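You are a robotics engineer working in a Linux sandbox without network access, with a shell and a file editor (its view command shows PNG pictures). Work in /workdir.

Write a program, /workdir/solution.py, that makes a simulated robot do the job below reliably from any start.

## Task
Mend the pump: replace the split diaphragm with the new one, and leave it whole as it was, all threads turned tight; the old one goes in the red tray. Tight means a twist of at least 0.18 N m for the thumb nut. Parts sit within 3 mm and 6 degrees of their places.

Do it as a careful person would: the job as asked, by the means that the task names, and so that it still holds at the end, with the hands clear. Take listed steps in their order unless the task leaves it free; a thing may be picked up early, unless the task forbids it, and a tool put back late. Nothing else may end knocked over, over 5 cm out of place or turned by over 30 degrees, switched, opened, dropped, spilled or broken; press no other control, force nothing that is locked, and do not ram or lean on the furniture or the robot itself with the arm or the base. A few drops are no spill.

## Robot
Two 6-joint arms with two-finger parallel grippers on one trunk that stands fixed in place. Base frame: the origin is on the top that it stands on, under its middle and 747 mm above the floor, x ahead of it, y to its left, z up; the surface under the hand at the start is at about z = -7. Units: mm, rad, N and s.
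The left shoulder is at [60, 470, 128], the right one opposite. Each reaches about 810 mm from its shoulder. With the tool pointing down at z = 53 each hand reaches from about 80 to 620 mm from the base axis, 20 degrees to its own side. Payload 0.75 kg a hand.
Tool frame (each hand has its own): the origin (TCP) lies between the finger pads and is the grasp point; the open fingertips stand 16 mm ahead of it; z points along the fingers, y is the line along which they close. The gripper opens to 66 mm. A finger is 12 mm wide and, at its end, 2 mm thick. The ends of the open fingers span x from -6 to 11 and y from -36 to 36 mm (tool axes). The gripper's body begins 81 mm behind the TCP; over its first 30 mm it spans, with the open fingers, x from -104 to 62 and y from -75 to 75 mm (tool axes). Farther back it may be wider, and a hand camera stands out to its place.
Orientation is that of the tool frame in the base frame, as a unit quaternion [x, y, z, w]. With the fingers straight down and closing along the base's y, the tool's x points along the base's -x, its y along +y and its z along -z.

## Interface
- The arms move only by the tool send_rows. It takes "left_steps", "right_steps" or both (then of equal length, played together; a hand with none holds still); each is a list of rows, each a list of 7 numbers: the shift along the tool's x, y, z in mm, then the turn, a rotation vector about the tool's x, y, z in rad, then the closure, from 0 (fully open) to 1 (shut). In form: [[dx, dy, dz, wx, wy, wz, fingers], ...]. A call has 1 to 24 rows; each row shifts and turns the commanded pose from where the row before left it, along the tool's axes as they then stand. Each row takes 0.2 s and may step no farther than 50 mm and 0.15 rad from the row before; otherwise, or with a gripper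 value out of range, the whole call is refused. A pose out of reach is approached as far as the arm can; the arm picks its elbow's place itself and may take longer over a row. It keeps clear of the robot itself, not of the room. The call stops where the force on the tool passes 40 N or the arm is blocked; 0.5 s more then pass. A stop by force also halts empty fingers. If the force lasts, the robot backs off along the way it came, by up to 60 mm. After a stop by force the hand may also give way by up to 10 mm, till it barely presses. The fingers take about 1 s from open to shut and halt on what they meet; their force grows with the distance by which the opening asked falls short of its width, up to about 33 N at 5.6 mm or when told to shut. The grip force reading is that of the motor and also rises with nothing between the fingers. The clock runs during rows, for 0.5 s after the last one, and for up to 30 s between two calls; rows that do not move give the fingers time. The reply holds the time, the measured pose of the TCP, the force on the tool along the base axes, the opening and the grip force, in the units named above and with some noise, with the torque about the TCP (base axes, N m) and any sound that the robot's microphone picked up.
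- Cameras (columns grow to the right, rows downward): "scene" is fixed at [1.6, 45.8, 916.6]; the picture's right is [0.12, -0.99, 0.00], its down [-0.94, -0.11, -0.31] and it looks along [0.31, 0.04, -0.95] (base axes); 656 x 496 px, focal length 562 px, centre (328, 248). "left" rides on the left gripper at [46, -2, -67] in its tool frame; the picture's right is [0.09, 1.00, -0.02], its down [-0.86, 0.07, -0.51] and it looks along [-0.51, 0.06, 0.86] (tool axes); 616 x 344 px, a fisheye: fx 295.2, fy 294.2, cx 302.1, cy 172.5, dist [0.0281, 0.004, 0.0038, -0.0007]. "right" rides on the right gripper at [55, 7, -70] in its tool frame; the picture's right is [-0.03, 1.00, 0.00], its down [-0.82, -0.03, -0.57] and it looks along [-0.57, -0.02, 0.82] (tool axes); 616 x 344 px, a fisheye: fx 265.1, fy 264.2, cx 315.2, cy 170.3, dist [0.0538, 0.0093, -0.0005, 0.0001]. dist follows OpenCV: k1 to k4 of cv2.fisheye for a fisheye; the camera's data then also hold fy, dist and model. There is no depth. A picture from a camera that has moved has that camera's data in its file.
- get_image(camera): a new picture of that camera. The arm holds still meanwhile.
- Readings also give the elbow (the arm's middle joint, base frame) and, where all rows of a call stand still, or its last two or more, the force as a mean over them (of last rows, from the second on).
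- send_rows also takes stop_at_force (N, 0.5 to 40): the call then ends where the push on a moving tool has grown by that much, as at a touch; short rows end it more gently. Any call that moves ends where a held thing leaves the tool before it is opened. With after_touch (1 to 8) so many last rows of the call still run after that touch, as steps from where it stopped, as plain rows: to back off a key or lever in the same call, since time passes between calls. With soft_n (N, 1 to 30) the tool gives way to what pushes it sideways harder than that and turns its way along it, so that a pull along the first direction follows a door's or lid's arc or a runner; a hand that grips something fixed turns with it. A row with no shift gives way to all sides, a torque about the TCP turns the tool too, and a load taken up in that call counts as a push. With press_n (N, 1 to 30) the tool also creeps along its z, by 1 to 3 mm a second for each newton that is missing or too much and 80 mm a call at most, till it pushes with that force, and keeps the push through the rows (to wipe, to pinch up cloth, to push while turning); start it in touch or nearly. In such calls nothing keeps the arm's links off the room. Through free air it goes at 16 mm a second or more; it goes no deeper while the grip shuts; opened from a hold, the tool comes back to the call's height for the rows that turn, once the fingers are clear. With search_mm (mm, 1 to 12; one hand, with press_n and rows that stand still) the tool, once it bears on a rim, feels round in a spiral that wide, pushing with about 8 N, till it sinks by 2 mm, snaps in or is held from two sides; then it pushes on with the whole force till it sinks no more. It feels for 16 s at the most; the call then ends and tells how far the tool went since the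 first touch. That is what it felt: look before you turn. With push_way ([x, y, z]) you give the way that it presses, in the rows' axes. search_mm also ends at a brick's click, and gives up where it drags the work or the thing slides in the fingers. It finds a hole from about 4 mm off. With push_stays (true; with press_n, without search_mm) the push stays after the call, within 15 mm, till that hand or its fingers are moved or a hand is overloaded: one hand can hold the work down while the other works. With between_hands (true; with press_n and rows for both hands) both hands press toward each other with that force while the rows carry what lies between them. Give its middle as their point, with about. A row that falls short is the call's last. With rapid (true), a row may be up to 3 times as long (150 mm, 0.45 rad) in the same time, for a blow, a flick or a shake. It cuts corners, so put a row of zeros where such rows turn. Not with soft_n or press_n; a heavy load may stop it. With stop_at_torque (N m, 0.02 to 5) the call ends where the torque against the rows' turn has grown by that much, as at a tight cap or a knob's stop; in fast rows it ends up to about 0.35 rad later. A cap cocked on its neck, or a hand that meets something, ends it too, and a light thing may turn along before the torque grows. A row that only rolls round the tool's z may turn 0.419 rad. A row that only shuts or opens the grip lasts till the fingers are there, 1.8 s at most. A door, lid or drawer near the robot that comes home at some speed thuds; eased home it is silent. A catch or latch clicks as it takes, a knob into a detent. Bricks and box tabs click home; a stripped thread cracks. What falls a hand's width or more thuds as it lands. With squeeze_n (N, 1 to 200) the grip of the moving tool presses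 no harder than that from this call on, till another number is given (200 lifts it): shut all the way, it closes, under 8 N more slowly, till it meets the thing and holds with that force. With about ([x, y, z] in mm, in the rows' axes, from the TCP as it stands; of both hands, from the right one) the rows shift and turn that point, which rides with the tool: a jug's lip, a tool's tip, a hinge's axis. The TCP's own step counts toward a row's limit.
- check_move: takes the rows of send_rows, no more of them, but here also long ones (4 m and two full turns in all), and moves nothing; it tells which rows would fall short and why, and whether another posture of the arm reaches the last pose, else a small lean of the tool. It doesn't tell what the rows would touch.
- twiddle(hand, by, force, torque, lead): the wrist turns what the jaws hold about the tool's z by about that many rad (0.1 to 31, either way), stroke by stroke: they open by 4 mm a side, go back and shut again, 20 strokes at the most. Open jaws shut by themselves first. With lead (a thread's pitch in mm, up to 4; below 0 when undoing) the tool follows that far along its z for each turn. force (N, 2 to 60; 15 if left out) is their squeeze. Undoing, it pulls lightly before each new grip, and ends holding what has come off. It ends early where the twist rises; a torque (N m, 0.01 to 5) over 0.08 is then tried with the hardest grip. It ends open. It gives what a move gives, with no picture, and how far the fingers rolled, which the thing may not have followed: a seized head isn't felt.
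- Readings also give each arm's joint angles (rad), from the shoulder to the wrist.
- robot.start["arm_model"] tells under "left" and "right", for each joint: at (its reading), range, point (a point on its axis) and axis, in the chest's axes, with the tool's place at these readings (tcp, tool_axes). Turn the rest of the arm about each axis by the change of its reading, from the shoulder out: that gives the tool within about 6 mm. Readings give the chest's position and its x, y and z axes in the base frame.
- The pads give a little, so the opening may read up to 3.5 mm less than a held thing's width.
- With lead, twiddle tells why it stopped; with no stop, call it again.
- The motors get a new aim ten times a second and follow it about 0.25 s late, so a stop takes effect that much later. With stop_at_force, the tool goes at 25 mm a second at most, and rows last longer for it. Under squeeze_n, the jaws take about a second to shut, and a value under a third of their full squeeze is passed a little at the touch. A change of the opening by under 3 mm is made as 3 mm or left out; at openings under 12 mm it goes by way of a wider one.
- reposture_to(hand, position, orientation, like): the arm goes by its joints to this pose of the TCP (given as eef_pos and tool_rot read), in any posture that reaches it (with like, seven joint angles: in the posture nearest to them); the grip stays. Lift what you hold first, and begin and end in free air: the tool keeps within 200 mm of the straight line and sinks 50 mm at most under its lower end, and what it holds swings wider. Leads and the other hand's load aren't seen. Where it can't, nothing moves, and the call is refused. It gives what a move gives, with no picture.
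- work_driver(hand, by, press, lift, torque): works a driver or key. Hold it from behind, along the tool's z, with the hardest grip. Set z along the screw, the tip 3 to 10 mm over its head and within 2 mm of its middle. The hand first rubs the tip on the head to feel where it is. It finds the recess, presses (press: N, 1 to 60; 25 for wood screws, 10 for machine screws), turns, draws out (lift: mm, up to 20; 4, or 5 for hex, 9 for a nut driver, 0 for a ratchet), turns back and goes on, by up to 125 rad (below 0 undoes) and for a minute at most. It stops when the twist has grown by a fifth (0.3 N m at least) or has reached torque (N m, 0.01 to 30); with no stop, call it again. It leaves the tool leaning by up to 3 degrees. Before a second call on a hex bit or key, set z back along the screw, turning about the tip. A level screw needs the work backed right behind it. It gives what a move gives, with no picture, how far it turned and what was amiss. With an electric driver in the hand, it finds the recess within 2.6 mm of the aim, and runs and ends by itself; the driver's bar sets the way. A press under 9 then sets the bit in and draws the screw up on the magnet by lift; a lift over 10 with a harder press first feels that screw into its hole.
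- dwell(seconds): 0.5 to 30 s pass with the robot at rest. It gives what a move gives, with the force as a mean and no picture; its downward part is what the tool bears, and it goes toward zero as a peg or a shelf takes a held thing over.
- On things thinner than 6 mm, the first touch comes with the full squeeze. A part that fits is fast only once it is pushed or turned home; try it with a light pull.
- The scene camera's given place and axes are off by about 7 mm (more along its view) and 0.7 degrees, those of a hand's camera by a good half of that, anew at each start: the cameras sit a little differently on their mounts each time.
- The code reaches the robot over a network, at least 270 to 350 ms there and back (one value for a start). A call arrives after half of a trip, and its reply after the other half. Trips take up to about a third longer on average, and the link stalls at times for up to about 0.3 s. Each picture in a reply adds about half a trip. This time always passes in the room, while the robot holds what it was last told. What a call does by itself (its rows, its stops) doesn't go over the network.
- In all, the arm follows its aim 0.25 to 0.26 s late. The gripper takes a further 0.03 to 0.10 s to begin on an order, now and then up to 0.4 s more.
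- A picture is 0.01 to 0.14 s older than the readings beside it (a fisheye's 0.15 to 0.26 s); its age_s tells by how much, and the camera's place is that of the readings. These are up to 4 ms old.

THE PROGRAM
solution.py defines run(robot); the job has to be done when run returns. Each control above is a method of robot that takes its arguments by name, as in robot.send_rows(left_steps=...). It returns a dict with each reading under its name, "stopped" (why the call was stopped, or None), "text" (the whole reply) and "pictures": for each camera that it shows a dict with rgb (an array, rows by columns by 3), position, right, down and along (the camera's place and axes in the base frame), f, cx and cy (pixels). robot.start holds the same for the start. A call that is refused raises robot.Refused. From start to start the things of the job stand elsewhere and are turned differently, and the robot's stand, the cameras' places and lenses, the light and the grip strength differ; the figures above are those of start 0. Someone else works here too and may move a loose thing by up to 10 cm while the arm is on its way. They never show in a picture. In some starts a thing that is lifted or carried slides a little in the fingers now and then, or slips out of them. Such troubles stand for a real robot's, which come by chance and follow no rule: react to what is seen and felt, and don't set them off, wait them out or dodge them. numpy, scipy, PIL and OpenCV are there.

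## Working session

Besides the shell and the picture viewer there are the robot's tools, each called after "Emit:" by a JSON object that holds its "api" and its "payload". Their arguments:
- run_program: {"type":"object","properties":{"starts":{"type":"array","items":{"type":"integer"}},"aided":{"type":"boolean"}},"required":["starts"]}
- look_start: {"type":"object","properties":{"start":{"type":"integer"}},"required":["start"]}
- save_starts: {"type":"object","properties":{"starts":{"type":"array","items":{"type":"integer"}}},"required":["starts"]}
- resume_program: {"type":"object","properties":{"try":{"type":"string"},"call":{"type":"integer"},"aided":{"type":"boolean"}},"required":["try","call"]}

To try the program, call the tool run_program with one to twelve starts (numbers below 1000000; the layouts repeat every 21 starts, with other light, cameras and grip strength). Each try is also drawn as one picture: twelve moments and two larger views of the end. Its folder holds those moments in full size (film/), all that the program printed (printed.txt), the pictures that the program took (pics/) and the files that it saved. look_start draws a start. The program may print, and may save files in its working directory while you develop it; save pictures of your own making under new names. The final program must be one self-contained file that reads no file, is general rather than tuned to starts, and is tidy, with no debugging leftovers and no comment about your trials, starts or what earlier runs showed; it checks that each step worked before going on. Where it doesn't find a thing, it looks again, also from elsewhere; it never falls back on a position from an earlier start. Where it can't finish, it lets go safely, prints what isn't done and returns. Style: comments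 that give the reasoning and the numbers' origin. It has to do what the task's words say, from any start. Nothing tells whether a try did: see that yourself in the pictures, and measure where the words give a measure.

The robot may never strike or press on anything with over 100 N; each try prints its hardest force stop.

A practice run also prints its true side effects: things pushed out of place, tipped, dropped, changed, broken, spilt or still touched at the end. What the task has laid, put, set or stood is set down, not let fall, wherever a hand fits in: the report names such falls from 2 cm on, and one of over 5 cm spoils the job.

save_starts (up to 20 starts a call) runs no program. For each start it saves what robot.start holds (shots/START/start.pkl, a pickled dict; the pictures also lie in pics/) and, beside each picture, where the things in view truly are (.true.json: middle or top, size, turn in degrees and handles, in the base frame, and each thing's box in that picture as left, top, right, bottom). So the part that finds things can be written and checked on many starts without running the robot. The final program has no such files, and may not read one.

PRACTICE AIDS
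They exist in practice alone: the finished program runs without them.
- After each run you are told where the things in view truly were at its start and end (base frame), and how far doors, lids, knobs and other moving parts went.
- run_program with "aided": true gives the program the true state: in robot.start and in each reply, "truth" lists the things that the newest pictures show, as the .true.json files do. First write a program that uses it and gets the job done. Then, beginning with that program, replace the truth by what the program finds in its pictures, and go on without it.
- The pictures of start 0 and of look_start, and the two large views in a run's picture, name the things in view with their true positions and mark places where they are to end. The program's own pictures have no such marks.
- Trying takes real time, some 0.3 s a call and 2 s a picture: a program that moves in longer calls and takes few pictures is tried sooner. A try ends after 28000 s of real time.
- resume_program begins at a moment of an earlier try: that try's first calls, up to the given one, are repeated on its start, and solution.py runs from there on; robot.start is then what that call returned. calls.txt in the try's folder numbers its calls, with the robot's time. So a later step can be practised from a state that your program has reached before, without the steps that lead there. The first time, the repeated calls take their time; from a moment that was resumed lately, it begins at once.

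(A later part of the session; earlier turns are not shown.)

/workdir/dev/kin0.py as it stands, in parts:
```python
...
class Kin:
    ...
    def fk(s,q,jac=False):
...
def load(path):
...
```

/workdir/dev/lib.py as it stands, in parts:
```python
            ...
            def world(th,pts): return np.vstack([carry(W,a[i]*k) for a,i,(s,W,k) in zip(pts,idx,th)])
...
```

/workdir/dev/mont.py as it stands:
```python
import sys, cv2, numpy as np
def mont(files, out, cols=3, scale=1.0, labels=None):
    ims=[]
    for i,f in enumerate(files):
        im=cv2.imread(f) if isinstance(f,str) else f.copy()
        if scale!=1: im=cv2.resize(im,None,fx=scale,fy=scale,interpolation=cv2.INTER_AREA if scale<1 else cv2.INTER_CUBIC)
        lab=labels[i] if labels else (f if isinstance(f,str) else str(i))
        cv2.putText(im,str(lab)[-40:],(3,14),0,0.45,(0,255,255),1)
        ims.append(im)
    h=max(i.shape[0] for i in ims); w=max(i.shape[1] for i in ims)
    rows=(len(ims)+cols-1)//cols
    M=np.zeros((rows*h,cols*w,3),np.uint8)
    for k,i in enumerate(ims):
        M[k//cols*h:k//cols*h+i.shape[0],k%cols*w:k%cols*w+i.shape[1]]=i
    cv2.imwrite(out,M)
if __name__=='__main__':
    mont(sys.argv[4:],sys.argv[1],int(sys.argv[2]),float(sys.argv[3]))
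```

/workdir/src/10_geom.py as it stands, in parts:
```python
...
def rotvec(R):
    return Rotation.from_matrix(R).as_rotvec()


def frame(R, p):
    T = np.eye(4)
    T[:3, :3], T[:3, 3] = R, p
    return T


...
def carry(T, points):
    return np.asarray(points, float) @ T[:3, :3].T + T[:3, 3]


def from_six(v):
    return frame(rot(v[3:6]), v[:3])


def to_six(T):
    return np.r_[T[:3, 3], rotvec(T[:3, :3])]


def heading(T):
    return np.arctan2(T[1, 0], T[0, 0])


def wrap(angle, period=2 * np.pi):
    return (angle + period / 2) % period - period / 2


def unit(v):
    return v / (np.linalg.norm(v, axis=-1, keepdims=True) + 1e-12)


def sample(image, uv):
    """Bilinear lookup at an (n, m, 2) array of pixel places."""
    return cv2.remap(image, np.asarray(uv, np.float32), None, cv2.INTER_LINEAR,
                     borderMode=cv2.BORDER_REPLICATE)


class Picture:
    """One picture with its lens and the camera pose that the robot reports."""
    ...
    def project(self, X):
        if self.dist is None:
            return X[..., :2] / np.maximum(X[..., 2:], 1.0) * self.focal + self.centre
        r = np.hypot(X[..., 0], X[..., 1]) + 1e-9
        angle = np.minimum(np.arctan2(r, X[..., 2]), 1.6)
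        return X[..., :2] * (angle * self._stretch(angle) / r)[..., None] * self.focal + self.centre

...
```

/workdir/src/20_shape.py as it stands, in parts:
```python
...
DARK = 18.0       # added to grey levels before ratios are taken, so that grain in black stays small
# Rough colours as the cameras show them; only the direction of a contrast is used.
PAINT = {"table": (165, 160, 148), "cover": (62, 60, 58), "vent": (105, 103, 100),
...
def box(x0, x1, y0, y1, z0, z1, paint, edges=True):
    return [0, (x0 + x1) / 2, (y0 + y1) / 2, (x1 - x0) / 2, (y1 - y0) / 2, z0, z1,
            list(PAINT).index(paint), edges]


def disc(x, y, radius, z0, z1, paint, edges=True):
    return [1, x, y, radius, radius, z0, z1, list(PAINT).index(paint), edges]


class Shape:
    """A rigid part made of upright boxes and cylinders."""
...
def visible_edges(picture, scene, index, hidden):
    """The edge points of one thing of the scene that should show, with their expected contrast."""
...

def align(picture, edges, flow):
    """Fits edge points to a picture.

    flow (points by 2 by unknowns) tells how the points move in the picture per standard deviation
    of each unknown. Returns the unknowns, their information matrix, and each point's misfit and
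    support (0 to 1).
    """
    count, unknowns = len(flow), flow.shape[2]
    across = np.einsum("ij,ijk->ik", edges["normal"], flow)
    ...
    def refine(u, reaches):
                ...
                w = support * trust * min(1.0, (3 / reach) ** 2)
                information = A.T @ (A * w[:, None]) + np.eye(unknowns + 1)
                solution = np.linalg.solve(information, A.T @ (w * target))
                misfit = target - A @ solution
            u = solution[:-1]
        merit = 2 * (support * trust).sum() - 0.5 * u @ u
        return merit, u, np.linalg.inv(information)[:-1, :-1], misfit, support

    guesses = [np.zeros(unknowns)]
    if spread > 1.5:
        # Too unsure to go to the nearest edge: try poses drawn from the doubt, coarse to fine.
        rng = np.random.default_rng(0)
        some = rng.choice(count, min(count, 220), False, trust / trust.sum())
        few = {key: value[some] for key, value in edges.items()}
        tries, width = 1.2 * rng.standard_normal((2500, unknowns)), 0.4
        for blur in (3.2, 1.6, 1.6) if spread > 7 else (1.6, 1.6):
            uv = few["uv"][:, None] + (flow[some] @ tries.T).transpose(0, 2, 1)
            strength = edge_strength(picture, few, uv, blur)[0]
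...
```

View /workdir/view/a.png

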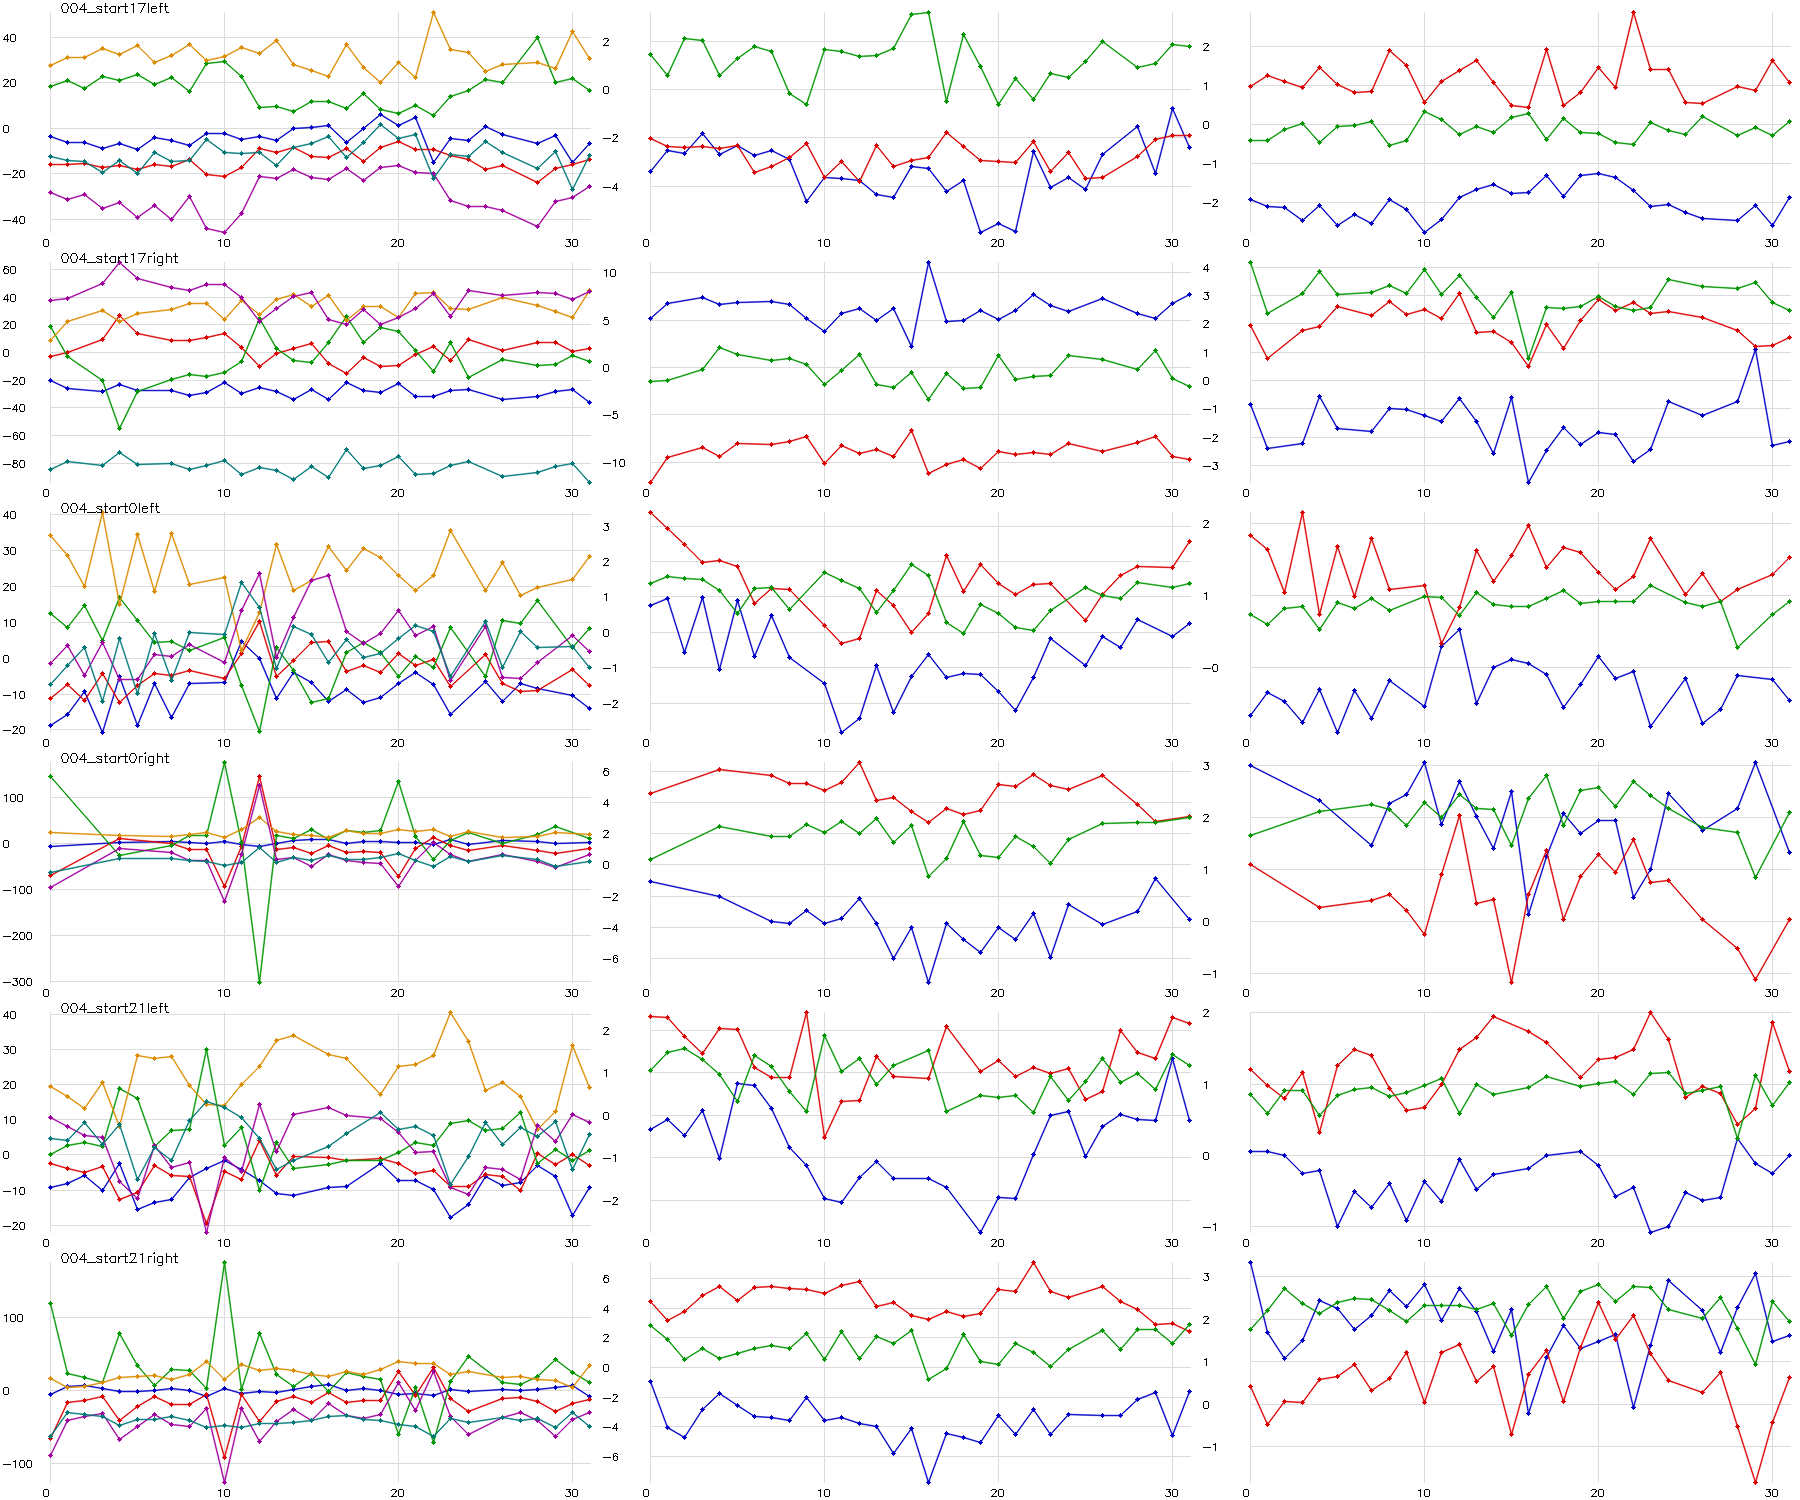

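```bash
cd /workdir; cat > dev/an8.py <<'E'
from lib import *
import pickle
from scipy.optimize import minimize
DS=[]
for D in pickle.load(open('/workdir/dev/kin.pkl','rb')):
    K=Kin(D['st'],D['h']); rows=[]; qp=None
    M0=np.mean([inv(v['tool'])@v['read'] for v in D['V']],0)
    for v in D['V']:
        dirn=np.tanh((v['q']-qp)/0.01) if qp is not None else np.zeros(6); qp=v['q']
        if v['sup']<0.55: continue
        T0=v['read']@inv(M0)@v['M']; y=to_six(inv(T0)@v['T'])
        p,R,J=K.fk(v['q'],True)
        grav=-(J[2]+np.cross(J[3:].T,R@[0,0,-100])[:,2])/400
        Jc=np.vstack([T0[:3,:3].T@(J[:3]+np.cross(J[3:].T,T0[:3,3]-p).T),T0[:3,:3].T@J[3:]])
        A=np.c_[Jc,np.eye(6),np.vstack([T0[:3,:3].T,np.zeros((3,3))]),Jc*grav,Jc*dirn]
        rows.append((y,A,Jc,v['C']))
    DS.append(rows)
def prior(t): return np.r_[[.015]*3,[.04]*3,[t[0]]*3,[t[1]*.001]*3,[t[2]]*3,[t[3]*.001]*6,[t[4]*.001]*6]
def nll(t,show=False):
    t=np.exp(t); tot=0
    for rows in DS:
        H=np.diag(1/prior(t)**2); tot+=np.log(prior(t)).sum(); b=0; c=0
        for y,A,J,C in rows:
            S=C*t[11]**2+(J*(t[5:11]*.001)**2)@J.T; Si=np.linalg.inv(S); H=H+A.T@Si@A; b=b+A.T@Si@y; c+=y@Si@y; tot+=.5*np.linalg.slogdet(S)[1]
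        x=np.linalg.solve(H,b); tot+=.5*(c-b@x)+.5*np.linalg.slogdet(H)[1]
        if show:
            print('off',x[:6]*1000,'mount',x[6:9],x[9:12]*1000,'base',x[12:15],'\n   grav',x[15:21]*1000,'dir',x[21:]*1000)
            r=np.array([y-A@x for y,A,J,C in rows]); print('   res at 170mm',(r[:,:3]+np.cross(r[:,3:],[0,-45,165])).std(0),np.degrees(r[:,3:].std(0)))
    return tot
r=minimize(nll,np.log([.5,3,1,3,1,2,2,2,2,2,2,1]),method='L-BFGS-B'); print(np.exp(r.x)); nll(r.x,True)
E
time python3 dev/an8.py
```

```text
[0.55 2.78 3.69 0.07 0.   0.31 0.   1.7  0.02 0.75 0.   1.08]
off [-12.94  -7.38   4.54  31.39 -22.75 -20.28] mount [0.16 0.41 0.58] [-2.22 -2.21 -2.12] base [-4.35  0.5  -0.44] 
   grav [ 0.  0. -0. -0.  0. -0.] dir [-0.  0. -0.  0.  0.  0.]
   res at 170mm [0.17 0.2  0.28] [0.34 0.24 0.14]
off [ -8.68   4.73  -6.1   29.39  38.26 -62.68] mount [0.04 0.4  1.12] [-2.25  0.28 -0.64] base [ 8.23 -3.63  1.27] 
   grav [ 0.  0. -0. -0.  0.  0.] dir [ 0.  0.  0.  0. -0.  0.]
   res at 170mm [0.55 1.02 0.8 ] [0.34 0.26 0.13]
off [ 2.36 -1.85 -2.56 20.87  9.49 15.69] mount [0.04 0.8  0.59] [-0.47 -2.04 -1.32] base [ 4.32  2.19 -0.46] 
   grav [ 0. -0. -0.  0. -0. -0.] dir [-0. -0. -0. -0.  0. -0.]
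   res at 170mm [0.18 0.27 0.31] [0.39 0.27 0.18]
off [-10.15 -13.02   9.05  18.82 -29.51 -48.03] mount [0.09 0.57 0.44] [-1.71  0.17 -0.57] base [-6.51  1.36 -2.26] 
   grav [ 0.  0. -0. -0.  0. -0.] dir [-0.  0. -0.  0. -0.  0.]
   res at 170mm [0.33 0.29 0.36] [0.23 0.41 0.18]
off [ 3.3  -0.97 -4.37 20.32  9.68 17.27] mount [-0.07  0.24  0.82] [-5.45 -1.25 -1.19] base [ 4.44  2.68 -0.49] 
   grav [ 0. -0. -0. -0. -0. -0.] dir [ 0. -0. -0.  0.  0.  0.]
   res at 170mm [0.15 0.21 0.31] [0.28 0.28 0.18]
off [ -8.3  -12.3    9.45  19.52 -30.13 -48.16] mount [-0.19  0.43  0.59] [-4.37  2.56  1.47] base [-5.41  0.98 -2.02] 
   grav [ 0.  0. -0. -0.  0.  0.] dir [ 0.  0. -0. -0. -0. -0.]
   res at 170mm [0.36 0.35 0.36] [0.33 0.42 0.17]
real	0m2.951s
user	0m4.791s
sys	0m0.078s
```

```bash
cd /workdir; python3 - <<'E'
s=open('src/20_shape.py').read()
s=s.replace("def align(picture, edges, flow):","def align(picture, edges, flow, start=None):")
s=s.replace("""    guesses = [np.zeros(unknowns)]
""","""    if start is not None:
        return refine(start, (3, 2, 2))[1:]
    guesses = [np.zeros(unknowns)]
""")
open('src/20_shape.py','w').write(s)
E
cat > src/30_parts.py <<'E'
# ---------------------------------------------------------------- the parts, in mm at size 1

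STUD_X = 68.0
DECK = 12.0
COVER_HIGH = 49.0
NUT_HIGH, NUT_RADIUS = 13.0, 12.4

COVER = Shape([box(-80, 80, -28.6, 28.6, 0, COVER_HIGH, "cover"),
               box(-75.5, 75.5, -29, 29, 5.5, 42.5, "wood")]
              + [box(x - 1.25, x + 1.25, -18, 18, 49, 49.4, "vent") for x in range(-36, 37, 8)], 3.0)
NUT = Shape([disc(0, 0, NUT_RADIUS, 0, NUT_HIGH, "brass"), disc(0, 0, 3.3, 12.9, 13.05, "hole")])
CHASSIS = Shape([box(-80, 80, -28.5, 28.5, 4, DECK, "cream")])

# One finger's outline in the tool frame, y counted outward from the gripping face.
FINGER = np.array([(-19.1, 4.83, -31.8), (-1.6, 0, 16.1), (8.3, 0, 16.1), (8.3, 1.8, 16.1),
                   (15.85, 18.4, -21.8)])
FINGER_ROOT = np.array([(23, 23, -30), (23, 90, -30), (-24, 90, -66), (-26, 6, -60)])
TIP = 16.0


E
cat > src/40_world.py <<'E'
# ---------------------------------------------------------------- what the robot knows

class Failed(Exception):
    """A step can't be done."""


class Thing:
    def __init__(self, shape, scaled):
        self.shape, self.scaled = shape, scaled
        self.parent, self.anchor = "table", np.eye(4)


class World:
    """A Kalman filter over the arms' calibration, the parts' size and every thing's pose.

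    A thing's pose is parent * anchor * small unknown step; the parent is the table, the pump or
    a hand. Pictures update it through the edges of the shapes.
    """

    def __init__(self):
        self.x, self.doubt, self.where = np.zeros(0), np.zeros((0, 0)), {}
        self.things, self.arms = {}, {}
        self.reset("table", [6.0], -5.0)                 # the top's height, known to about 1 cm
        self.reset("size", [0.05], 1.0)                  # all pump parts share one size
        self.reset("scene", [6, 6, 10, 0.01, 0.01, 0.01])   # that camera's stated error

    def reset(self, name, sigma, value=0.0):
        if name not in self.where:
            n = len(sigma)
            self.where[name] = slice(len(self.x), len(self.x) + n)
            self.x, self.doubt = np.pad(self.x, (0, n)), np.pad(self.doubt, (0, n))
        s = self.where[name]
        self.doubt[s], self.doubt[:, s] = 0, 0
        self.x[s], self.doubt[s, s] = value, np.diag(np.square(sigma))

    def __getitem__(self, name):
        return self.x[self.where[name]]

    @property
    def size(self):
        return self["size"][0]

    @property
    def table(self):
        return self["table"][0]

    def loosen(self, name, shift=0.0, lift=0.0, tilt=0.0, turn=0.0):
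        """Admits that a thing may have moved, along and about its own axes."""
        s = self.where[name]
        sigma = np.r_[np.broadcast_to(shift, 2), lift, np.broadcast_to(tilt, 2), turn]
        self.doubt[s, s] += np.diag(sigma ** 2)

    def add(self, name, shape, parent, anchor, scaled=True, **doubt):
        self.things[name] = Thing(shape, scaled)
        self.put(name, parent, anchor, **doubt)

    def put(self, name, parent, anchor, **doubt):
        self.things[name].parent, self.things[name].anchor = parent, anchor
        self.reset(name, np.zeros(6))
        self.loosen(name, **doubt)

    def hand_to(self, name, parent, **doubt):
        """Leaves a thing where it is, but lets it ride with another parent from now on."""
        anchor = inv(self.pose(parent)) @ self.pose(name)
        if parent == "pump":
            anchor[:3, 3] /= self.size
        self.put(name, parent, anchor, **doubt)

    def pose(self, name):
        if name == "table":
            return frame(np.eye(3), [0, 0, self.table])
        if name in self.arms:
            return self.arms[name].pose
        thing = self.things[name]
        anchor = thing.anchor
        if thing.parent == "pump":
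            anchor = frame(anchor[:3, :3], anchor[:3, 3] * self.size)
        return self.pose(thing.parent) @ anchor @ from_six(self[name])

    def camera(self, picture):
        if picture.name == "scene":
            return picture.read @ from_six(self["scene"])
        arm = self.arms[picture.name]
        return arm.pose @ arm.mount

    def in_view(self, picture, name):
        thing = self.things[name]
        return thing.shape, inv(self.camera(picture)) @ self.pose(name), self.size if thing.scaled else 1.0

    def _fit(self, picture, get_edges, get_transform, need, rounds):
        """One filter update from edges; kept only if the share `need` of them was found."""
        prior, active = self.x, np.flatnonzero(self.doubt.diagonal() > 0)
        root = np.zeros((len(prior), len(active)))
        root[active] = np.linalg.cholesky(self.doubt[np.ix_(active, active)] + 1e-14 * np.eye(len(active)))
        white, share = None, 0.0
        for _ in range(rounds):
            edges, around, T = get_edges(), self.x, get_transform()
            if edges["known"].sum() < 10:
                share = 0.0
                break
            X, points = carry(T, edges["point"]), np.c_[edges["point"], np.ones(len(edges["uv"]))]
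            lens = np.stack([picture.project(X + step) - edges["uv"] for step in 0.01 * np.eye(3)], -1) * 100
            change = np.zeros((3, 4, len(prior)))
            for i in active:
                self.x = around + 1e-5 * (np.arange(len(prior)) == i)
                change[..., i] = (get_transform() - T)[:3] * 1e5
            flow = lens @ np.einsum("ijk,nj->nik", change @ root, points)
            _, strength, modes = np.linalg.svd(flow.reshape(-1, len(active)), full_matrices=False)
            modes = modes[:7][strength[:7] > 1e-3].T     # a pose and a size: seven ways to move
            flow = flow @ modes
            start = None if white is None else modes.T @ white
            if start is not None:
                edges["uv"] = edges["uv"] - flow @ start
            u, left, _, support = align(picture, edges, flow, start)
            white = modes @ u
            self.x = prior + root @ white
            share = float(np.mean(support[edges["known"]] > 0.3))
            picture.fits.append(dict(edges, uv=edges["uv"] + flow @ u, sup=support, u=u))  #DEV
            if np.abs(flow @ (u if start is None else u - start)).max() < 2.5:
                break
            picture.fits.pop() if _ < rounds - 1 else 0  #DEV
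        if share < need or white is None:
            self.x = prior
        else:
            gain = root @ modes
            self.doubt = self.doubt - gain @ (np.eye(len(u)) - left) @ gain.T
        return share

    def see(self, picture, name, need=0.5):
        """Updates what is known from one thing's edges; returns the share of them found."""
        names = list(self.things)

        def edges():
            scene = [self.in_view(picture, other) for other in names]
            return visible_edges(picture, scene, names.index(name), self.finger_mask(picture))

        def transform():
            _, T, size = self.in_view(picture, name)
            return T * [size, size, size, 1]

        share = self._fit(picture, edges, transform, need, 3)
        log("see", picture, name, share)  #DEV
        return share

    def see_fingers(self, picture):
        """Finds the camera's true place on the hand from the outline of the fingers."""
        arm = self.arms[picture.name]
        ends = np.array([(FINGER[k:k + 2] + [0, arm.width / 2, 0]) * [1, side, 1]
                         for side in (-1, 1) for k in (0, 1, 3)])
        ends[:3] = ends[:3, ::-1].copy()                 # so that all normals point outward
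        t = np.linspace(0.1, 0.9, 16)[None, :, None]
        points = (ends[:, :1] + t * (ends[:, 1:] - ends[:, :1])).reshape(-1, 3)
        tangents = np.repeat(unit(ends[:, 1] - ends[:, 0]), 16, 0)

        def edges():
            uv, ahead = (picture.project(carry(inv(arm.mount), p)) for p in (points, points + tangents))
            return {"point": points, "uv": uv, "normal": unit((ahead - uv)[:, ::-1] * [1, -1]),
                    "contrast": np.tile([1.0, 0, 0], (len(uv), 1)), "known": np.ones(len(uv), bool),
                    "number": np.arange(len(uv)) // 16}

        share = self._fit(picture, edges, lambda: inv(arm.mount), 0.85, 3)
        log("see", picture, "fingers", share)  #DEV
        return share >= 0.85

    def finger_mask(self, picture):
        mask = np.zeros(picture.size[::-1], np.uint8)
        if picture.name in self.arms:
            arm = self.arms[picture.name]
            corners = np.vstack([FINGER, FINGER_ROOT]) + [0, arm.width / 2, 0]
            rim = np.vstack([np.linspace(corners[i - 1], c, 8) for i, c in enumerate(corners)])
            for side in (-1, 1):
                uv = picture.project(carry(inv(arm.mount), rim * [1, side, 1]))
                cv2.fillPoly(mask, [np.round(uv).astype(np.int32)], 1)
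            mask = cv2.dilate(mask, np.ones((7, 7), np.uint8))
        picture.mask = mask  #DEV
        return lambda uv, X: sample(mask, uv[None])[0] > 0


E
cat > src/50_arm.py <<'E'
# ---------------------------------------------------------------- the arms

JOINTS = [0, 1, 3, 4, 5, 6]        # the third of the seven readings is a fixed joint
# Half of the band within which friction holds each joint while its aim moves (rad).
STICK = np.array([0.003, 0.017, 0.006, 0.004, 0.005, 0.003])
WIDEST = 66.0


def pointing(yaw, lean=0.0):
    """Tool axes for fingers down and the camera looking along yaw; lean swings the tips that way."""
    return rot([0, 0, yaw]) @ rot([0, -lean, 0]) @ np.diag([-1.0, 1.0, -1.0])


class Arm:
    """One arm. Poses are true ones: the readings corrected by the world's calibration."""

    def __init__(self, robot, world, side):
        self.robot, self.world, self.side = robot, world, side
        start, model = robot.start, robot.start["arm_model"][side]
        chest = np.array(start["chest position"])
        self.zero, self.limits = np.array(model["at"])[JOINTS], np.array(model["range"])[JOINTS]
        self.pivots, self.axes = np.array(model["point"])[JOINTS] + chest, unit(np.array(model["axis"])[JOINTS])
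        self.home = frame(Rotation.from_matrix(np.transpose(model["tool_axes"])).as_matrix(),
                          np.array(model["tcp"]) + chest)
        self.take(start)
        self.stated_mount = inv(self.read) @ Picture(start["pictures"][side]).read
        self.aim, self.closure = self.q.copy(), 1 - self.width / WIDEST
        self.lead = np.zeros(6)
        world.arms[side] = self
        # The readings err by an offset in each joint, larger in the wrist, and a shift of the foot.
        world.reset(side + " joints", [0.012, 0.012, 0.012, 0.04, 0.04, 0.045, 5, 5, 4])
        world.reset(side + " mount", [4, 4, 5, 0.005, 0.005, 0.005])
        self.shake()

    def shake(self):
        """What the calibration leaves unexplained is new after every move."""
        self.world.reset(self.side + " play", [0.25, 0.25, 0.3, 0.002, 0.002, 0.002])

    def take(self, reply):
        side = self.side
        self.read = frame(Rotation.from_quat(reply[side + "_tool_rot"]).as_matrix(), reply[side + "_eef_pos"])
        coarse = np.array(reply[side + "_joint angles"])[JOINTS]
        # The position is read more finely than the joints, so it sharpens their angles.
        T, J = self.chain(coarse)
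        self.q = coarse + J[:3].T @ np.linalg.solve(J[:3] @ J[:3].T + 3e3 * np.eye(3), self.read[:3, 3] - T[:3, 3])
        self.width = reply[side + "_grip_width"]
        self.force = np.array(reply[side + "_contact_force"])
        self._pose = None, None

    def chain(self, q):
        """The tool's pose and Jacobian at joint angles q."""
        T, axes, pivots = np.eye(4), [], []
        for axis, pivot, angle in zip(self.axes, self.pivots, q - self.zero):
            axes.append(T[:3, :3] @ axis)
            pivots.append(T[:3, :3] @ pivot + T[:3, 3])
            R = rot(axis * angle)
            T = T @ frame(R, pivot - R @ pivot)
        T = T @ self.home
        return T, np.vstack([np.cross(axes, T[:3, 3] - pivots).T, np.transpose(axes)])

    @property
    def pose(self):
        errors = np.r_[self.world[self.side + " joints"], self.world[self.side + " play"]]
        if self._pose[0] != errors.tobytes():
            true = at(*errors[6:9]) @ self.chain(self.q + errors[:6])[0]
            self._pose = errors.tobytes(), true @ inv(self.chain(self.q)[0]) @ self.read @ from_six(errors[9:])
        return self._pose[1].copy()

    @property
    def mount(self):
        return self.stated_mount @ from_six(self.world[self.side + " mount"])

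    def joints_for(self, T, near=None):
        """The joint readings at which the tool truly is at T, or None if it is out of reach."""
        errors = self.world[self.side + " joints"]
        T = at(*-errors[6:]) @ T
        if near is None:                                  # start from the first posture, swung round
            swing = [np.arctan2(*(p[:2, 3] - self.pivots[0, :2])[::-1]) for p in (T, self.home)]
            near = self.zero + [wrap(swing[0] - swing[1]) * self.axes[0, 2], 0, 0, 0, 0, 0]
            near[5] += wrap(heading(T) - heading(self.chain(near)[0])) * np.sign(self.axes[5, 2])
        q = near + errors[:6]
        for _ in range(30):
            now, J = self.chain(q)
            step = np.linalg.lstsq(J, np.r_[T[:3, 3] - now[:3, 3], rotvec(T[:3, :3] @ now[:3, :3].T)], None)[0]
            q = q + step / max(1.0, np.abs(step).max() / 0.4)
            if np.abs(step).max() < 1e-4:
                q = wrap(q - errors[:6])
                # A nearly straight elbow makes the arm stiff and hard to aim: keep 0.25 rad off.
                margin = np.array([0.05, 0.05, 0.25, 0.05, 0.05, 0.03])
                fits = np.all((q > self.limits[:, 0] + margin) & (q < self.limits[:, 1] - margin))
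                return q if fits and abs(q[3]) < 1.5 else None
        return None

    def call(self, control, **arguments):
        reply = getattr(self.robot, control)(**arguments)
        for arm in self.world.arms.values():
            arm.take(reply)
        self.shake()
        log("call", self, control, arguments, reply)  #DEV
        return reply

    def look(self):
        picture = Picture(self.robot.get_image(camera=self.side)["pictures"][self.side])
        picture.name = self.side
        self.read, self._pose = picture.read @ inv(self.stated_mount), (None, None)
        log("picture", picture)  #DEV
        return picture

    def rows_to(self, aims):
        """Rows that take the commanded pose through the given joint aims."""
        rows, last = [], self.chain(self.aim)[0]
        for aim in aims:
            T = self.chain(aim)[0]
            step = to_six(inv(last) @ T)
            n = int(max(np.linalg.norm(step[:3]) / 49, np.linalg.norm(step[3:]) / 0.148)) + 1
            for i in range(n):
                shift = rot(step[3:] * i / n).T @ step[:3] / n
                rows.append([*map(float, shift), *map(float, step[3:] / n), float(self.closure)])
            last = T
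        return rows

    def send(self, aims, **options):
        """Plays joint aims; then works out where the aim must be from how the joints followed."""
        rows = self.rows_to(aims)
        for i in range(0, len(rows), 24):
            reply = self.call("send_rows", **{self.side + "_steps": rows[i:i + 24]}, **options)
            if reply["stopped"]:
                self.aim = self.q.copy()
                return reply
        self.aim = np.array(aims[-1])
        return reply

    def path(self, T, step, start=None):
        """Joint readings along the straight line to T, with the wrist rolling the way it can."""
        q, first = (self.q, self.pose) if start is None else start
        goal = self.joints_for(T)
        if goal is None:
            raise Failed("a pose is out of reach")
        errors = self.world[self.side + " joints"]
        n = int(max(np.linalg.norm(T[:3, 3] - first[:3, 3]) / step, np.abs(goal - q)[3:].max() / 0.13)) + 1
        path = []
        for t in np.arange(1, n) / n:
            between = q + t * (goal - q)
            R = self.chain(between + errors[:6])[0][:3, :3]
            exact = self.joints_for(frame(R, first[:3, 3] + t * (T[:3, 3] - first[:3, 3])), between)
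            path.append(between if exact is None or abs(exact[5] - between[5]) > 1.5 else exact)
        return path + [goal]

    def led(self, path):
        """Aims that lead each joint by its friction band in the way that it has to go."""
        aims, last, lead = [], self.q, np.clip(self.aim - self.q, -STICK, STICK)
        for q in path:
            way = np.clip((q - last) / 0.0015, -1, 1)
            lead = lead * (1 - abs(way)) + way * STICK * 0.9
            aims.append(q + lead)
            last = q
        return aims

    def move(self, *poses, step=25.0, **options):
        """A free move through the poses; the end is right to within a few millimetres."""
        path, start = [], None
        for T in poses:
            path += self.path(T, step, start)
            start = path[-1], T
        reply = self.send(self.led(path), **options)
        self.aim = self.q + np.clip(self.aim - self.q, -1.3 * STICK, 1.3 * STICK)
        log("move", self, poses[-1], path[-1])  #DEV
        return reply

    def miss(self, T):
        """How far the fingertips are off T: sideways (mm), in height (mm), in angle (rad)."""
        now = self.pose
        gap = carry(T, [0, 0, TIP]) - carry(now, [0, 0, TIP])
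        return np.hypot(*gap[:2]), abs(gap[2]), np.linalg.norm(rotvec(T[:3, :3] @ now[:3, :3].T))

    def settle(self, T, side=0.5, height=1.0, tries=7):
        """Nudges the joints until the tool is at T."""
        for _ in range(tries):
            if np.all(np.array(self.miss(T)) < [side, height, 0.012]):
                return True
            goal = self.joints_for(T, self.q)
            if goal is None:
                raise Failed("a pose is out of reach")
            before, q0 = self.aim.copy(), self.q.copy()  #DEV
            self.send(self.led([goal]))
            log("move", self, T, goal)  #DEV
        return False

    def open(self, width=WIDEST, **options):
        self.closure = float(np.clip(1 - width / WIDEST, 0, 1))
        return self.call("send_rows", **{self.side + "_steps": [[0.0] * 6 + [self.closure]] * 3}, **options)


E
cat > dev/hooks.py <<'E'
# ======== development harness
import pickle, os, sys, time
np.set_printoptions(precision=1, suppress=True, linewidth=220)
class Logger:
    def __init__(s,robot,n=0):
        s._r=robot; s.Refused=robot.Refused; s.start=robot.start; s._f=open('log.pkl','wb'); s.n=n; s._put('start',{},robot.start); s.truth=robot.start.get('truth')
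        global LOG,OUT; LOG=s; OUT=open('out.txt','w',buffering=1); os.makedirs('ov',exist_ok=True); s.pic=None
    def _put(s,n,kw,r):
        r=dict(r,n=s.n); r['pictures']={c:dict(p,rgb=cv2.imencode('.png',p['rgb'])[1]) for c,p in r.get('pictures',{}).items()}
        pickle.dump((n,kw,r),s._f); s._f.flush()
    def note(s,**kw): pickle.dump(('note',kw,{'pictures':{},'n':s.n}),s._f); s._f.flush()
    def __getattr__(s,n):
        if n.startswith('_'): raise AttributeError(n)
        def f(**kw):
            flush_pic()
            r=getattr(s._r,n)(**kw); s.n+=1; s._put(n,kw,r); s.truth=r.get('truth') or s.truth; return r
        return f
def say(*a): print(LOG.n,*a,file=OUT)
def extra(r):
    return [l for l in r['text'].split('\n') if not l.startswith(('clock','left_','right_','chest','left joints allow','right joints allow'))]
def world_state(w):
    return dict(x=w.x.copy(),doubt=w.doubt.copy(),where=dict(w.where),things={k:(next((n for n,v in globals().items() if v is t.shape),t.shape.solids),t.scaled,t.parent,t.anchor) for k,t in w.things.items()},
      arms={k:{a:b for a,b in vars(v).items() if a not in('robot','world')} for k,v in w.arms.items()})
def world_from(d,robot=None):
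    w=World(); w.x,w.doubt,w.where=d['x'].copy(),d['doubt'].copy(),dict(d['where'])
    for k,(sh,sc,pa,an) in d['things'].items():
        t=w.things[k]=Thing(globals()[sh] if isinstance(sh,str) else Shape(sh),sc); t.parent,t.anchor=pa,an
    for k,v in d['arms'].items():
        a=w.arms[k]=Arm.__new__(Arm); vars(a).update(v); a.robot,a.world=robot,w
    return w
def overlay(p,k=2):
    im=cv2.resize((255*(p.rgb[...,::-1]/255)**0.75).astype(np.uint8),None,fx=k,fy=k,interpolation=cv2.INTER_CUBIC)
    for ed in p.fits:
        for a,s,kn in zip(ed['uv'],ed['sup'],ed['known']): cv2.circle(im,tuple(np.round((a+.5)*k-.5).astype(int)),1,((0,255,0) if kn else (255,255,0)) if s>0.3 else (0,0,255) if kn else (255,0,255),-1)
    return im
def flush_pic():
    p=LOG.pic
    if p is not None:
        cv2.imwrite(f'ov/{p.n:04d}.jpg',overlay(p),[1,92]); LOG.pic=None; LOG.note(after=world_state(WORLD))
def truth_err(name):
    key={'pump':'air pump','cover':'pump cover','nut':'thumb nut','new':'new diaphragm','old':'split diaphragm','tray':'red tray','board':'spares board'}.get(name.split()[0],name.split()[0])
    c=[t for t in (LOG.truth or []) if (t['name']==key or key in('cap','lever') and TRUTHNAME[key] in t['name']) and 'centre' in t]
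    if not c: return ''
    T=WORLD.pose(name); so=WORLD.things[name].shape.solids; s=WORLD.size
    m=carry(T,s*np.array([-6 if name=='pump' else ((so[:,1]-so[:,3]).min()+(so[:,1]+so[:,3]).max())/2,0,(so[:,6].max()+(0 if name=='pump' else so[:,5].min()))/2]))
    t=min(c,key=lambda t:np.linalg.norm(m-t['centre'])); return f"| err {m-t['centre']} tilt {t['tilt']} yaw {t['yaw']}"
TRUTHNAME={'cap':'cap','lever':'arm'}
def log(kind,*a):
    if kind=='picture': a[0].fits=[]; a[0].n=LOG.n; LOG.pic=a[0]; LOG.note(before=world_state(WORLD))
    elif kind=='see':
        p,name,share=a; t=''
        if name in WORLD.things:
            T=WORLD.pose(name); rel=inv(WORLD.pose(WORLD.things[name].parent))@T
            t=f"at {T[:3,3]} yaw {np.degrees(heading(T)):.1f} tilt {np.degrees(np.arccos(min(1,T[2,2]))):.1f} in {WORLD.things[name].parent} {rel[:3,3]} s {WORLD.size:.3f} {truth_err(name)}"
        say(f"   see {name} {share:.2f} |u| {np.linalg.norm(p.fits[-1]['u']) if p.fits else 0:.1f}",t)
    elif kind=='call':
        arm,c,kw,r=a; say(f"{r['clock']}s {arm.side[0]} {c}",{k:(len(v) if k.endswith('steps') else v) for k,v in kw.items()},arm.pose[:3,3],'F',arm.force,'M',r[arm.side+'_wrist_torque'],'w',arm.width,r[arm.side+'_gripper_force'],r['stopped'] or '',extra(r) or '')
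    elif kind=='move':
        arm,T,q=a; say('      miss',carry(arm.pose,[0,0,16])-carry(T,[0,0,16]),'dq',1000*(arm.q-q),'lead',1000*(arm.aim-arm.q)); LOG.note(side=arm.side,q=arm.q,aim=arm.aim,goal=q)
    else: say('#',kind,*a)
E
cat > dev/build.py <<'E'
import sys,glob,re
src=''.join(open(f).read() for f in sorted(glob.glob('/workdir/src/*.py')))
if len(sys.argv)>1:
    src+='\n'+open('/workdir/dev/hooks.py').read()+''.join(open(f).read() if f.endswith('.py') else f+'\n' for f in sys.argv[1:])
else:
    src=''.join(l for l in src.splitlines(True) if '#DEV' not in l).rstrip()+'\n'
compile(src,'solution.py','exec')
open('/workdir/solution.py','w').write(src)
E
cat > dev/e1.py <<'E'
def view(arm,target,yaw,dist,lean=0,roll=0):
    R=pointing(yaw,lean)@rot([roll,0,0]); M=arm.mount
    d=R@unit(np.array([-0.3,0,0.95]))
    return frame(R,target-d*dist-R@M[:3,3])
def ck(name):
    flush_pic(); pickle.dump((LOG.n,world_state(WORLD)),open(f'ck_{name}.pkl','wb')); print('ck',name,LOG.n)
def tr(): say([(t['name'],t['centre'],t['size'],t['yaw'],t['tilt'],t['foot_top_z']) for t in LOG.truth if 'tilt' in t and t['name'] not in ('red tray','spares board','air pump leaflet','new diaphragm')])
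E
cat > dev/e2.py <<'E'
def run(robot):
    global WORLD
    robot=Logger(robot); w=WORLD=World(); L=Arm(robot,w,'left'); R=Arm(robot,w,'right')
    T={t['name']:t for t in robot.start['truth']}; c=T['pump cover']; yaw=np.radians(c['yaw'])
    w.reset('size',[0.02],c['size'][0]/160)
    w.add('pump',CHASSIS,'table',at(*c['centre'][:2],0,yaw),shift=1,turn=.01)
    w.add('cover',COVER,'pump',at(z=DECK))
    for n,x in (('nut a',-68),('nut b',68)): w.add(n,NUT,'pump',at(x,0,62),lift=1,shift=.1)
    R.move(frame(pointing(0),[280,-420,260]))
    L.move(frame(pointing(-.5),[200,240,120]))
    for g in (66,30): L.open(g); w.see_fingers(L.look())
    L.open()
    mid=carry(w.pose('pump'),[0,0,50])
    def look(names=('cover','nut a','nut b')):
        p=L.look()
        for n in names: w.see(p,n)
    for dy,dist,lean,roll in ((1.5,200,0,0),(1.3,150,.35,0),(0.6,160,-.2,.3),(0,180,.3,0),(-.7,160,0,-.3),(-1.5,150,.3,0),(0,170,0,0)):
        L.move(view(L,mid,yaw+dy,dist,lean,roll)); look()
    ck('cal')
    for n,spot in (('nut a',[150,200]),('nut b',[210,220])):
        N=w.pose(n); G=frame(pointing(yaw),N[:3,3]+[0,0,TIP+2])
        L.move(at(z=45)@G); L.open(45); L.move(at(z=22)@G); L.settle(at(z=20)@G); look()
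        N=w.pose(n); G=frame(pointing(yaw),N[:3,3]+[0,0,TIP+2])
        L.move(at(z=2)@G,step=5); L.settle(G); look(); ck(n[-1])
        L.open(0); look(); tr()
        for i in range(3):
            r=L.call('twiddle',hand='left',by=-15,lead=-1.0,force=20); L.aim=L.q.copy()
            w.loosen('pump',shift=2,turn=.02); w.loosen(n,lift=3,shift=.5); look(); tr()
            if L.width<25: break
        w.hand_to(n,'left',shift=1,lift=1,tilt=.03)
        L.move(at(z=30)@L.pose,step=5); look(); tr()
        G=frame(pointing(yaw),[*spot,w.table+TIP+3]); L.move(at(z=90)@G,at(z=10)@G); look([n]); L.settle(G); look([n]); L.open(45); w.hand_to(n,'table',shift=1,lift=1); L.move(at(z=100)@G); look([n]); tr()
    ck('nuts')
E
python3 dev/build.py dev/e1.py dev/e2.py
```

```text
(no output)
```

Emit:
{"api": "run_program", "payload": {"starts": [17], "aided": true}}

```text
start 17: the program crashed; ended at 8 s after 4 calls; force stops 0; side effects: none; picture: runs/005_start17/film.png
truly, at the start (base frame, mm): air pump middle [215.0, 65.0, 35.0], turned -72.0 degrees; pump cover middle [217.0, 59.0, 36.0], turned -72.0 degrees; new diaphragm middle [313.0, 370.0, 9.0], turned -102.0 degrees; thumb nut middle [195.0, 127.0, 68.0], turned -72.0 degrees; thumb nut middle [239.0, -8.0, 69.0], turned -131.0 degrees; scrap top [356.0, -136.0, 1.0], turned -80.0 degrees; red tray middle [356.0, -136.0, 8.0], turned -80.0 degrees; spares board middle [251.0, 265.0, 2.0], turned -19.0 degrees; air pump leaflet middle [548.0, 44.0, 130.0], turned -96.0 degrees; teal t-shirt middle [432.0, -432.0, 33.0], its own corners (two of the hem, then the upper outer ends) [[459.0, -491.0, -1.0], [410.0, -443.0, -1.0], [439.0, -326.0, -1.0], [470.0, -407.0, -1.0]], the middle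 of its top edge [453.0, -416.0, 74.0], 17% lying open
truly, at the end (base frame, mm): air pump middle [215.0, 65.0, 35.0], turned -72.0 degrees; pump cover middle [217.0, 59.0, 36.0], turned -72.0 degrees; new diaphragm middle [313.0, 370.0, 9.0], turned -102.0 degrees; thumb nut middle [195.0, 127.0, 68.0], turned -72.0 degrees; thumb nut middle [239.0, -8.0, 69.0], turned -131.0 degrees; scrap top [356.0, -136.0, 1.0], turned -80.0 degrees; spares board middle [251.0, 265.0, 2.0], turned -19.0 degrees; teal t-shirt middle [432.0, -432.0, 33.0], its own corners (two of the hem, then the upper outer ends) [[459.0, -491.0, -1.0], [410.0, -443.0, -1.0], [439.0, -326.0, -1.0], [470.0, -407.0, -1.0]], the middle of its top edge [453.0, -416.0, 74.0], 17% lying open; orange towel middle [401.0, 548.0, 19.0], its own corners [[308.0, 553.0, -1.0], [353.0, 465.0, -2.0], [422.0, 429.0, 0.0], [491.0, 626.0, -2.0]], 23% lying open; red tray middle [356.0, -136.0, 8.0], turned -80.0 degrees; air pump leaflet middle [548.0, 44.0, 130.0], turned -96.0 degrees
Traceback (most recent call last):
  File "solution.py", line 791, in run
    for g in (66,30): L.open(g); w.see_fingers(L.look())
                                 ~~~~~~~~~~~~~^^^^^^^^^^
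  File "solution.py", line 502, in see_fingers
    share = self._fit(picture, edges, lambda: inv(arm.mount), 0.85, 3)
  File "solution.py", line 462, in _fit
    picture.fits.pop() if _ < rounds - 1 else 0  #DEV
                          ^^^^^^^^^^^^^^
ValueError: The truth value of an array with more than one element is ambiguous. Use a.any() or a.all()
```

```bash
cd /workdir; python3 - <<'E'
s=open('src/40_world.py').read()
s=s.replace("            picture.fits.pop() if _ < rounds - 1 else 0  #DEV\n","")
s=s.replace("            picture.fits.append(dict(","            picture.fits.pop() if start is not None else 0  #DEV\n            picture.fits.append(dict(")
open('src/40_world.py','w').write(s)
E
python3 dev/build.py dev/e1.py dev/e2.py
```

```text
(no output)
```

Emit:
{"api": "run_program", "payload": {"starts": [17], "aided": true}}

```text
start 17: the program ran to its end; ended at 214 s after 104 calls; force stops 0; side effects: none; picture: runs/006_start17/film.png
truly, at the start (base frame, mm): air pump middle [215.0, 65.0, 35.0], turned -72.0 degrees; pump cover middle [217.0, 59.0, 36.0], turned -72.0 degrees; new diaphragm middle [313.0, 370.0, 9.0], turned -102.0 degrees; thumb nut middle [195.0, 127.0, 68.0], turned -72.0 degrees; thumb nut middle [239.0, -8.0, 69.0], turned -131.0 degrees; scrap top [356.0, -136.0, 1.0], turned -80.0 degrees; red tray middle [356.0, -136.0, 8.0], turned -80.0 degrees; spares board middle [251.0, 265.0, 2.0], turned -19.0 degrees; air pump leaflet middle [548.0, 44.0, 130.0], turned -96.0 degrees; teal t-shirt middle [432.0, -432.0, 33.0], its own corners (two of the hem, then the upper outer ends) [[459.0, -491.0, -1.0], [410.0, -443.0, -1.0], [439.0, -326.0, -1.0], [470.0, -407.0, -1.0]], the middle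 of its top edge [453.0, -416.0, 74.0], 17% lying open
truly, at the end (base frame, mm): air pump middle [205.0, 65.0, 35.0], turned -77.0 degrees; pump cover middle [208.0, 59.0, 36.0], turned -78.0 degrees; new diaphragm middle [313.0, 370.0, 9.0], turned -102.0 degrees; thumb nut middle [191.0, 128.0, 68.0], turned -168.0 degrees; thumb nut middle [222.0, -10.0, 69.0], turned -141.0 degrees; scrap top [356.0, -136.0, 1.0], turned -80.0 degrees; spares board middle [268.0, 269.0, 2.0], turned -19.0 degrees; teal t-shirt middle [432.0, -432.0, 33.0], its own corners (two of the hem, then the upper outer ends) [[459.0, -491.0, -1.0], [410.0, -443.0, -1.0], [439.0, -326.0, -1.0], [470.0, -407.0, -1.0]], the middle of its top edge [453.0, -416.0, 74.0], 17% lying open; air pump leaflet middle [548.0, 44.0, 130.0], turned -96.0 degrees; orange towel middle [401.0, 548.0, 19.0], its own corners [[308.0, 553.0, -1.0], [353.0, 465.0, -2.0], [422.0, 429.0, 0.0], [491.0, 626.0, -2.0]], 23% lying open; red tray middle [356.0, -136.0, 8.0], turned -80.0 degrees
ck cal 21
ck a 41
ck b 85
ck nuts 104
```

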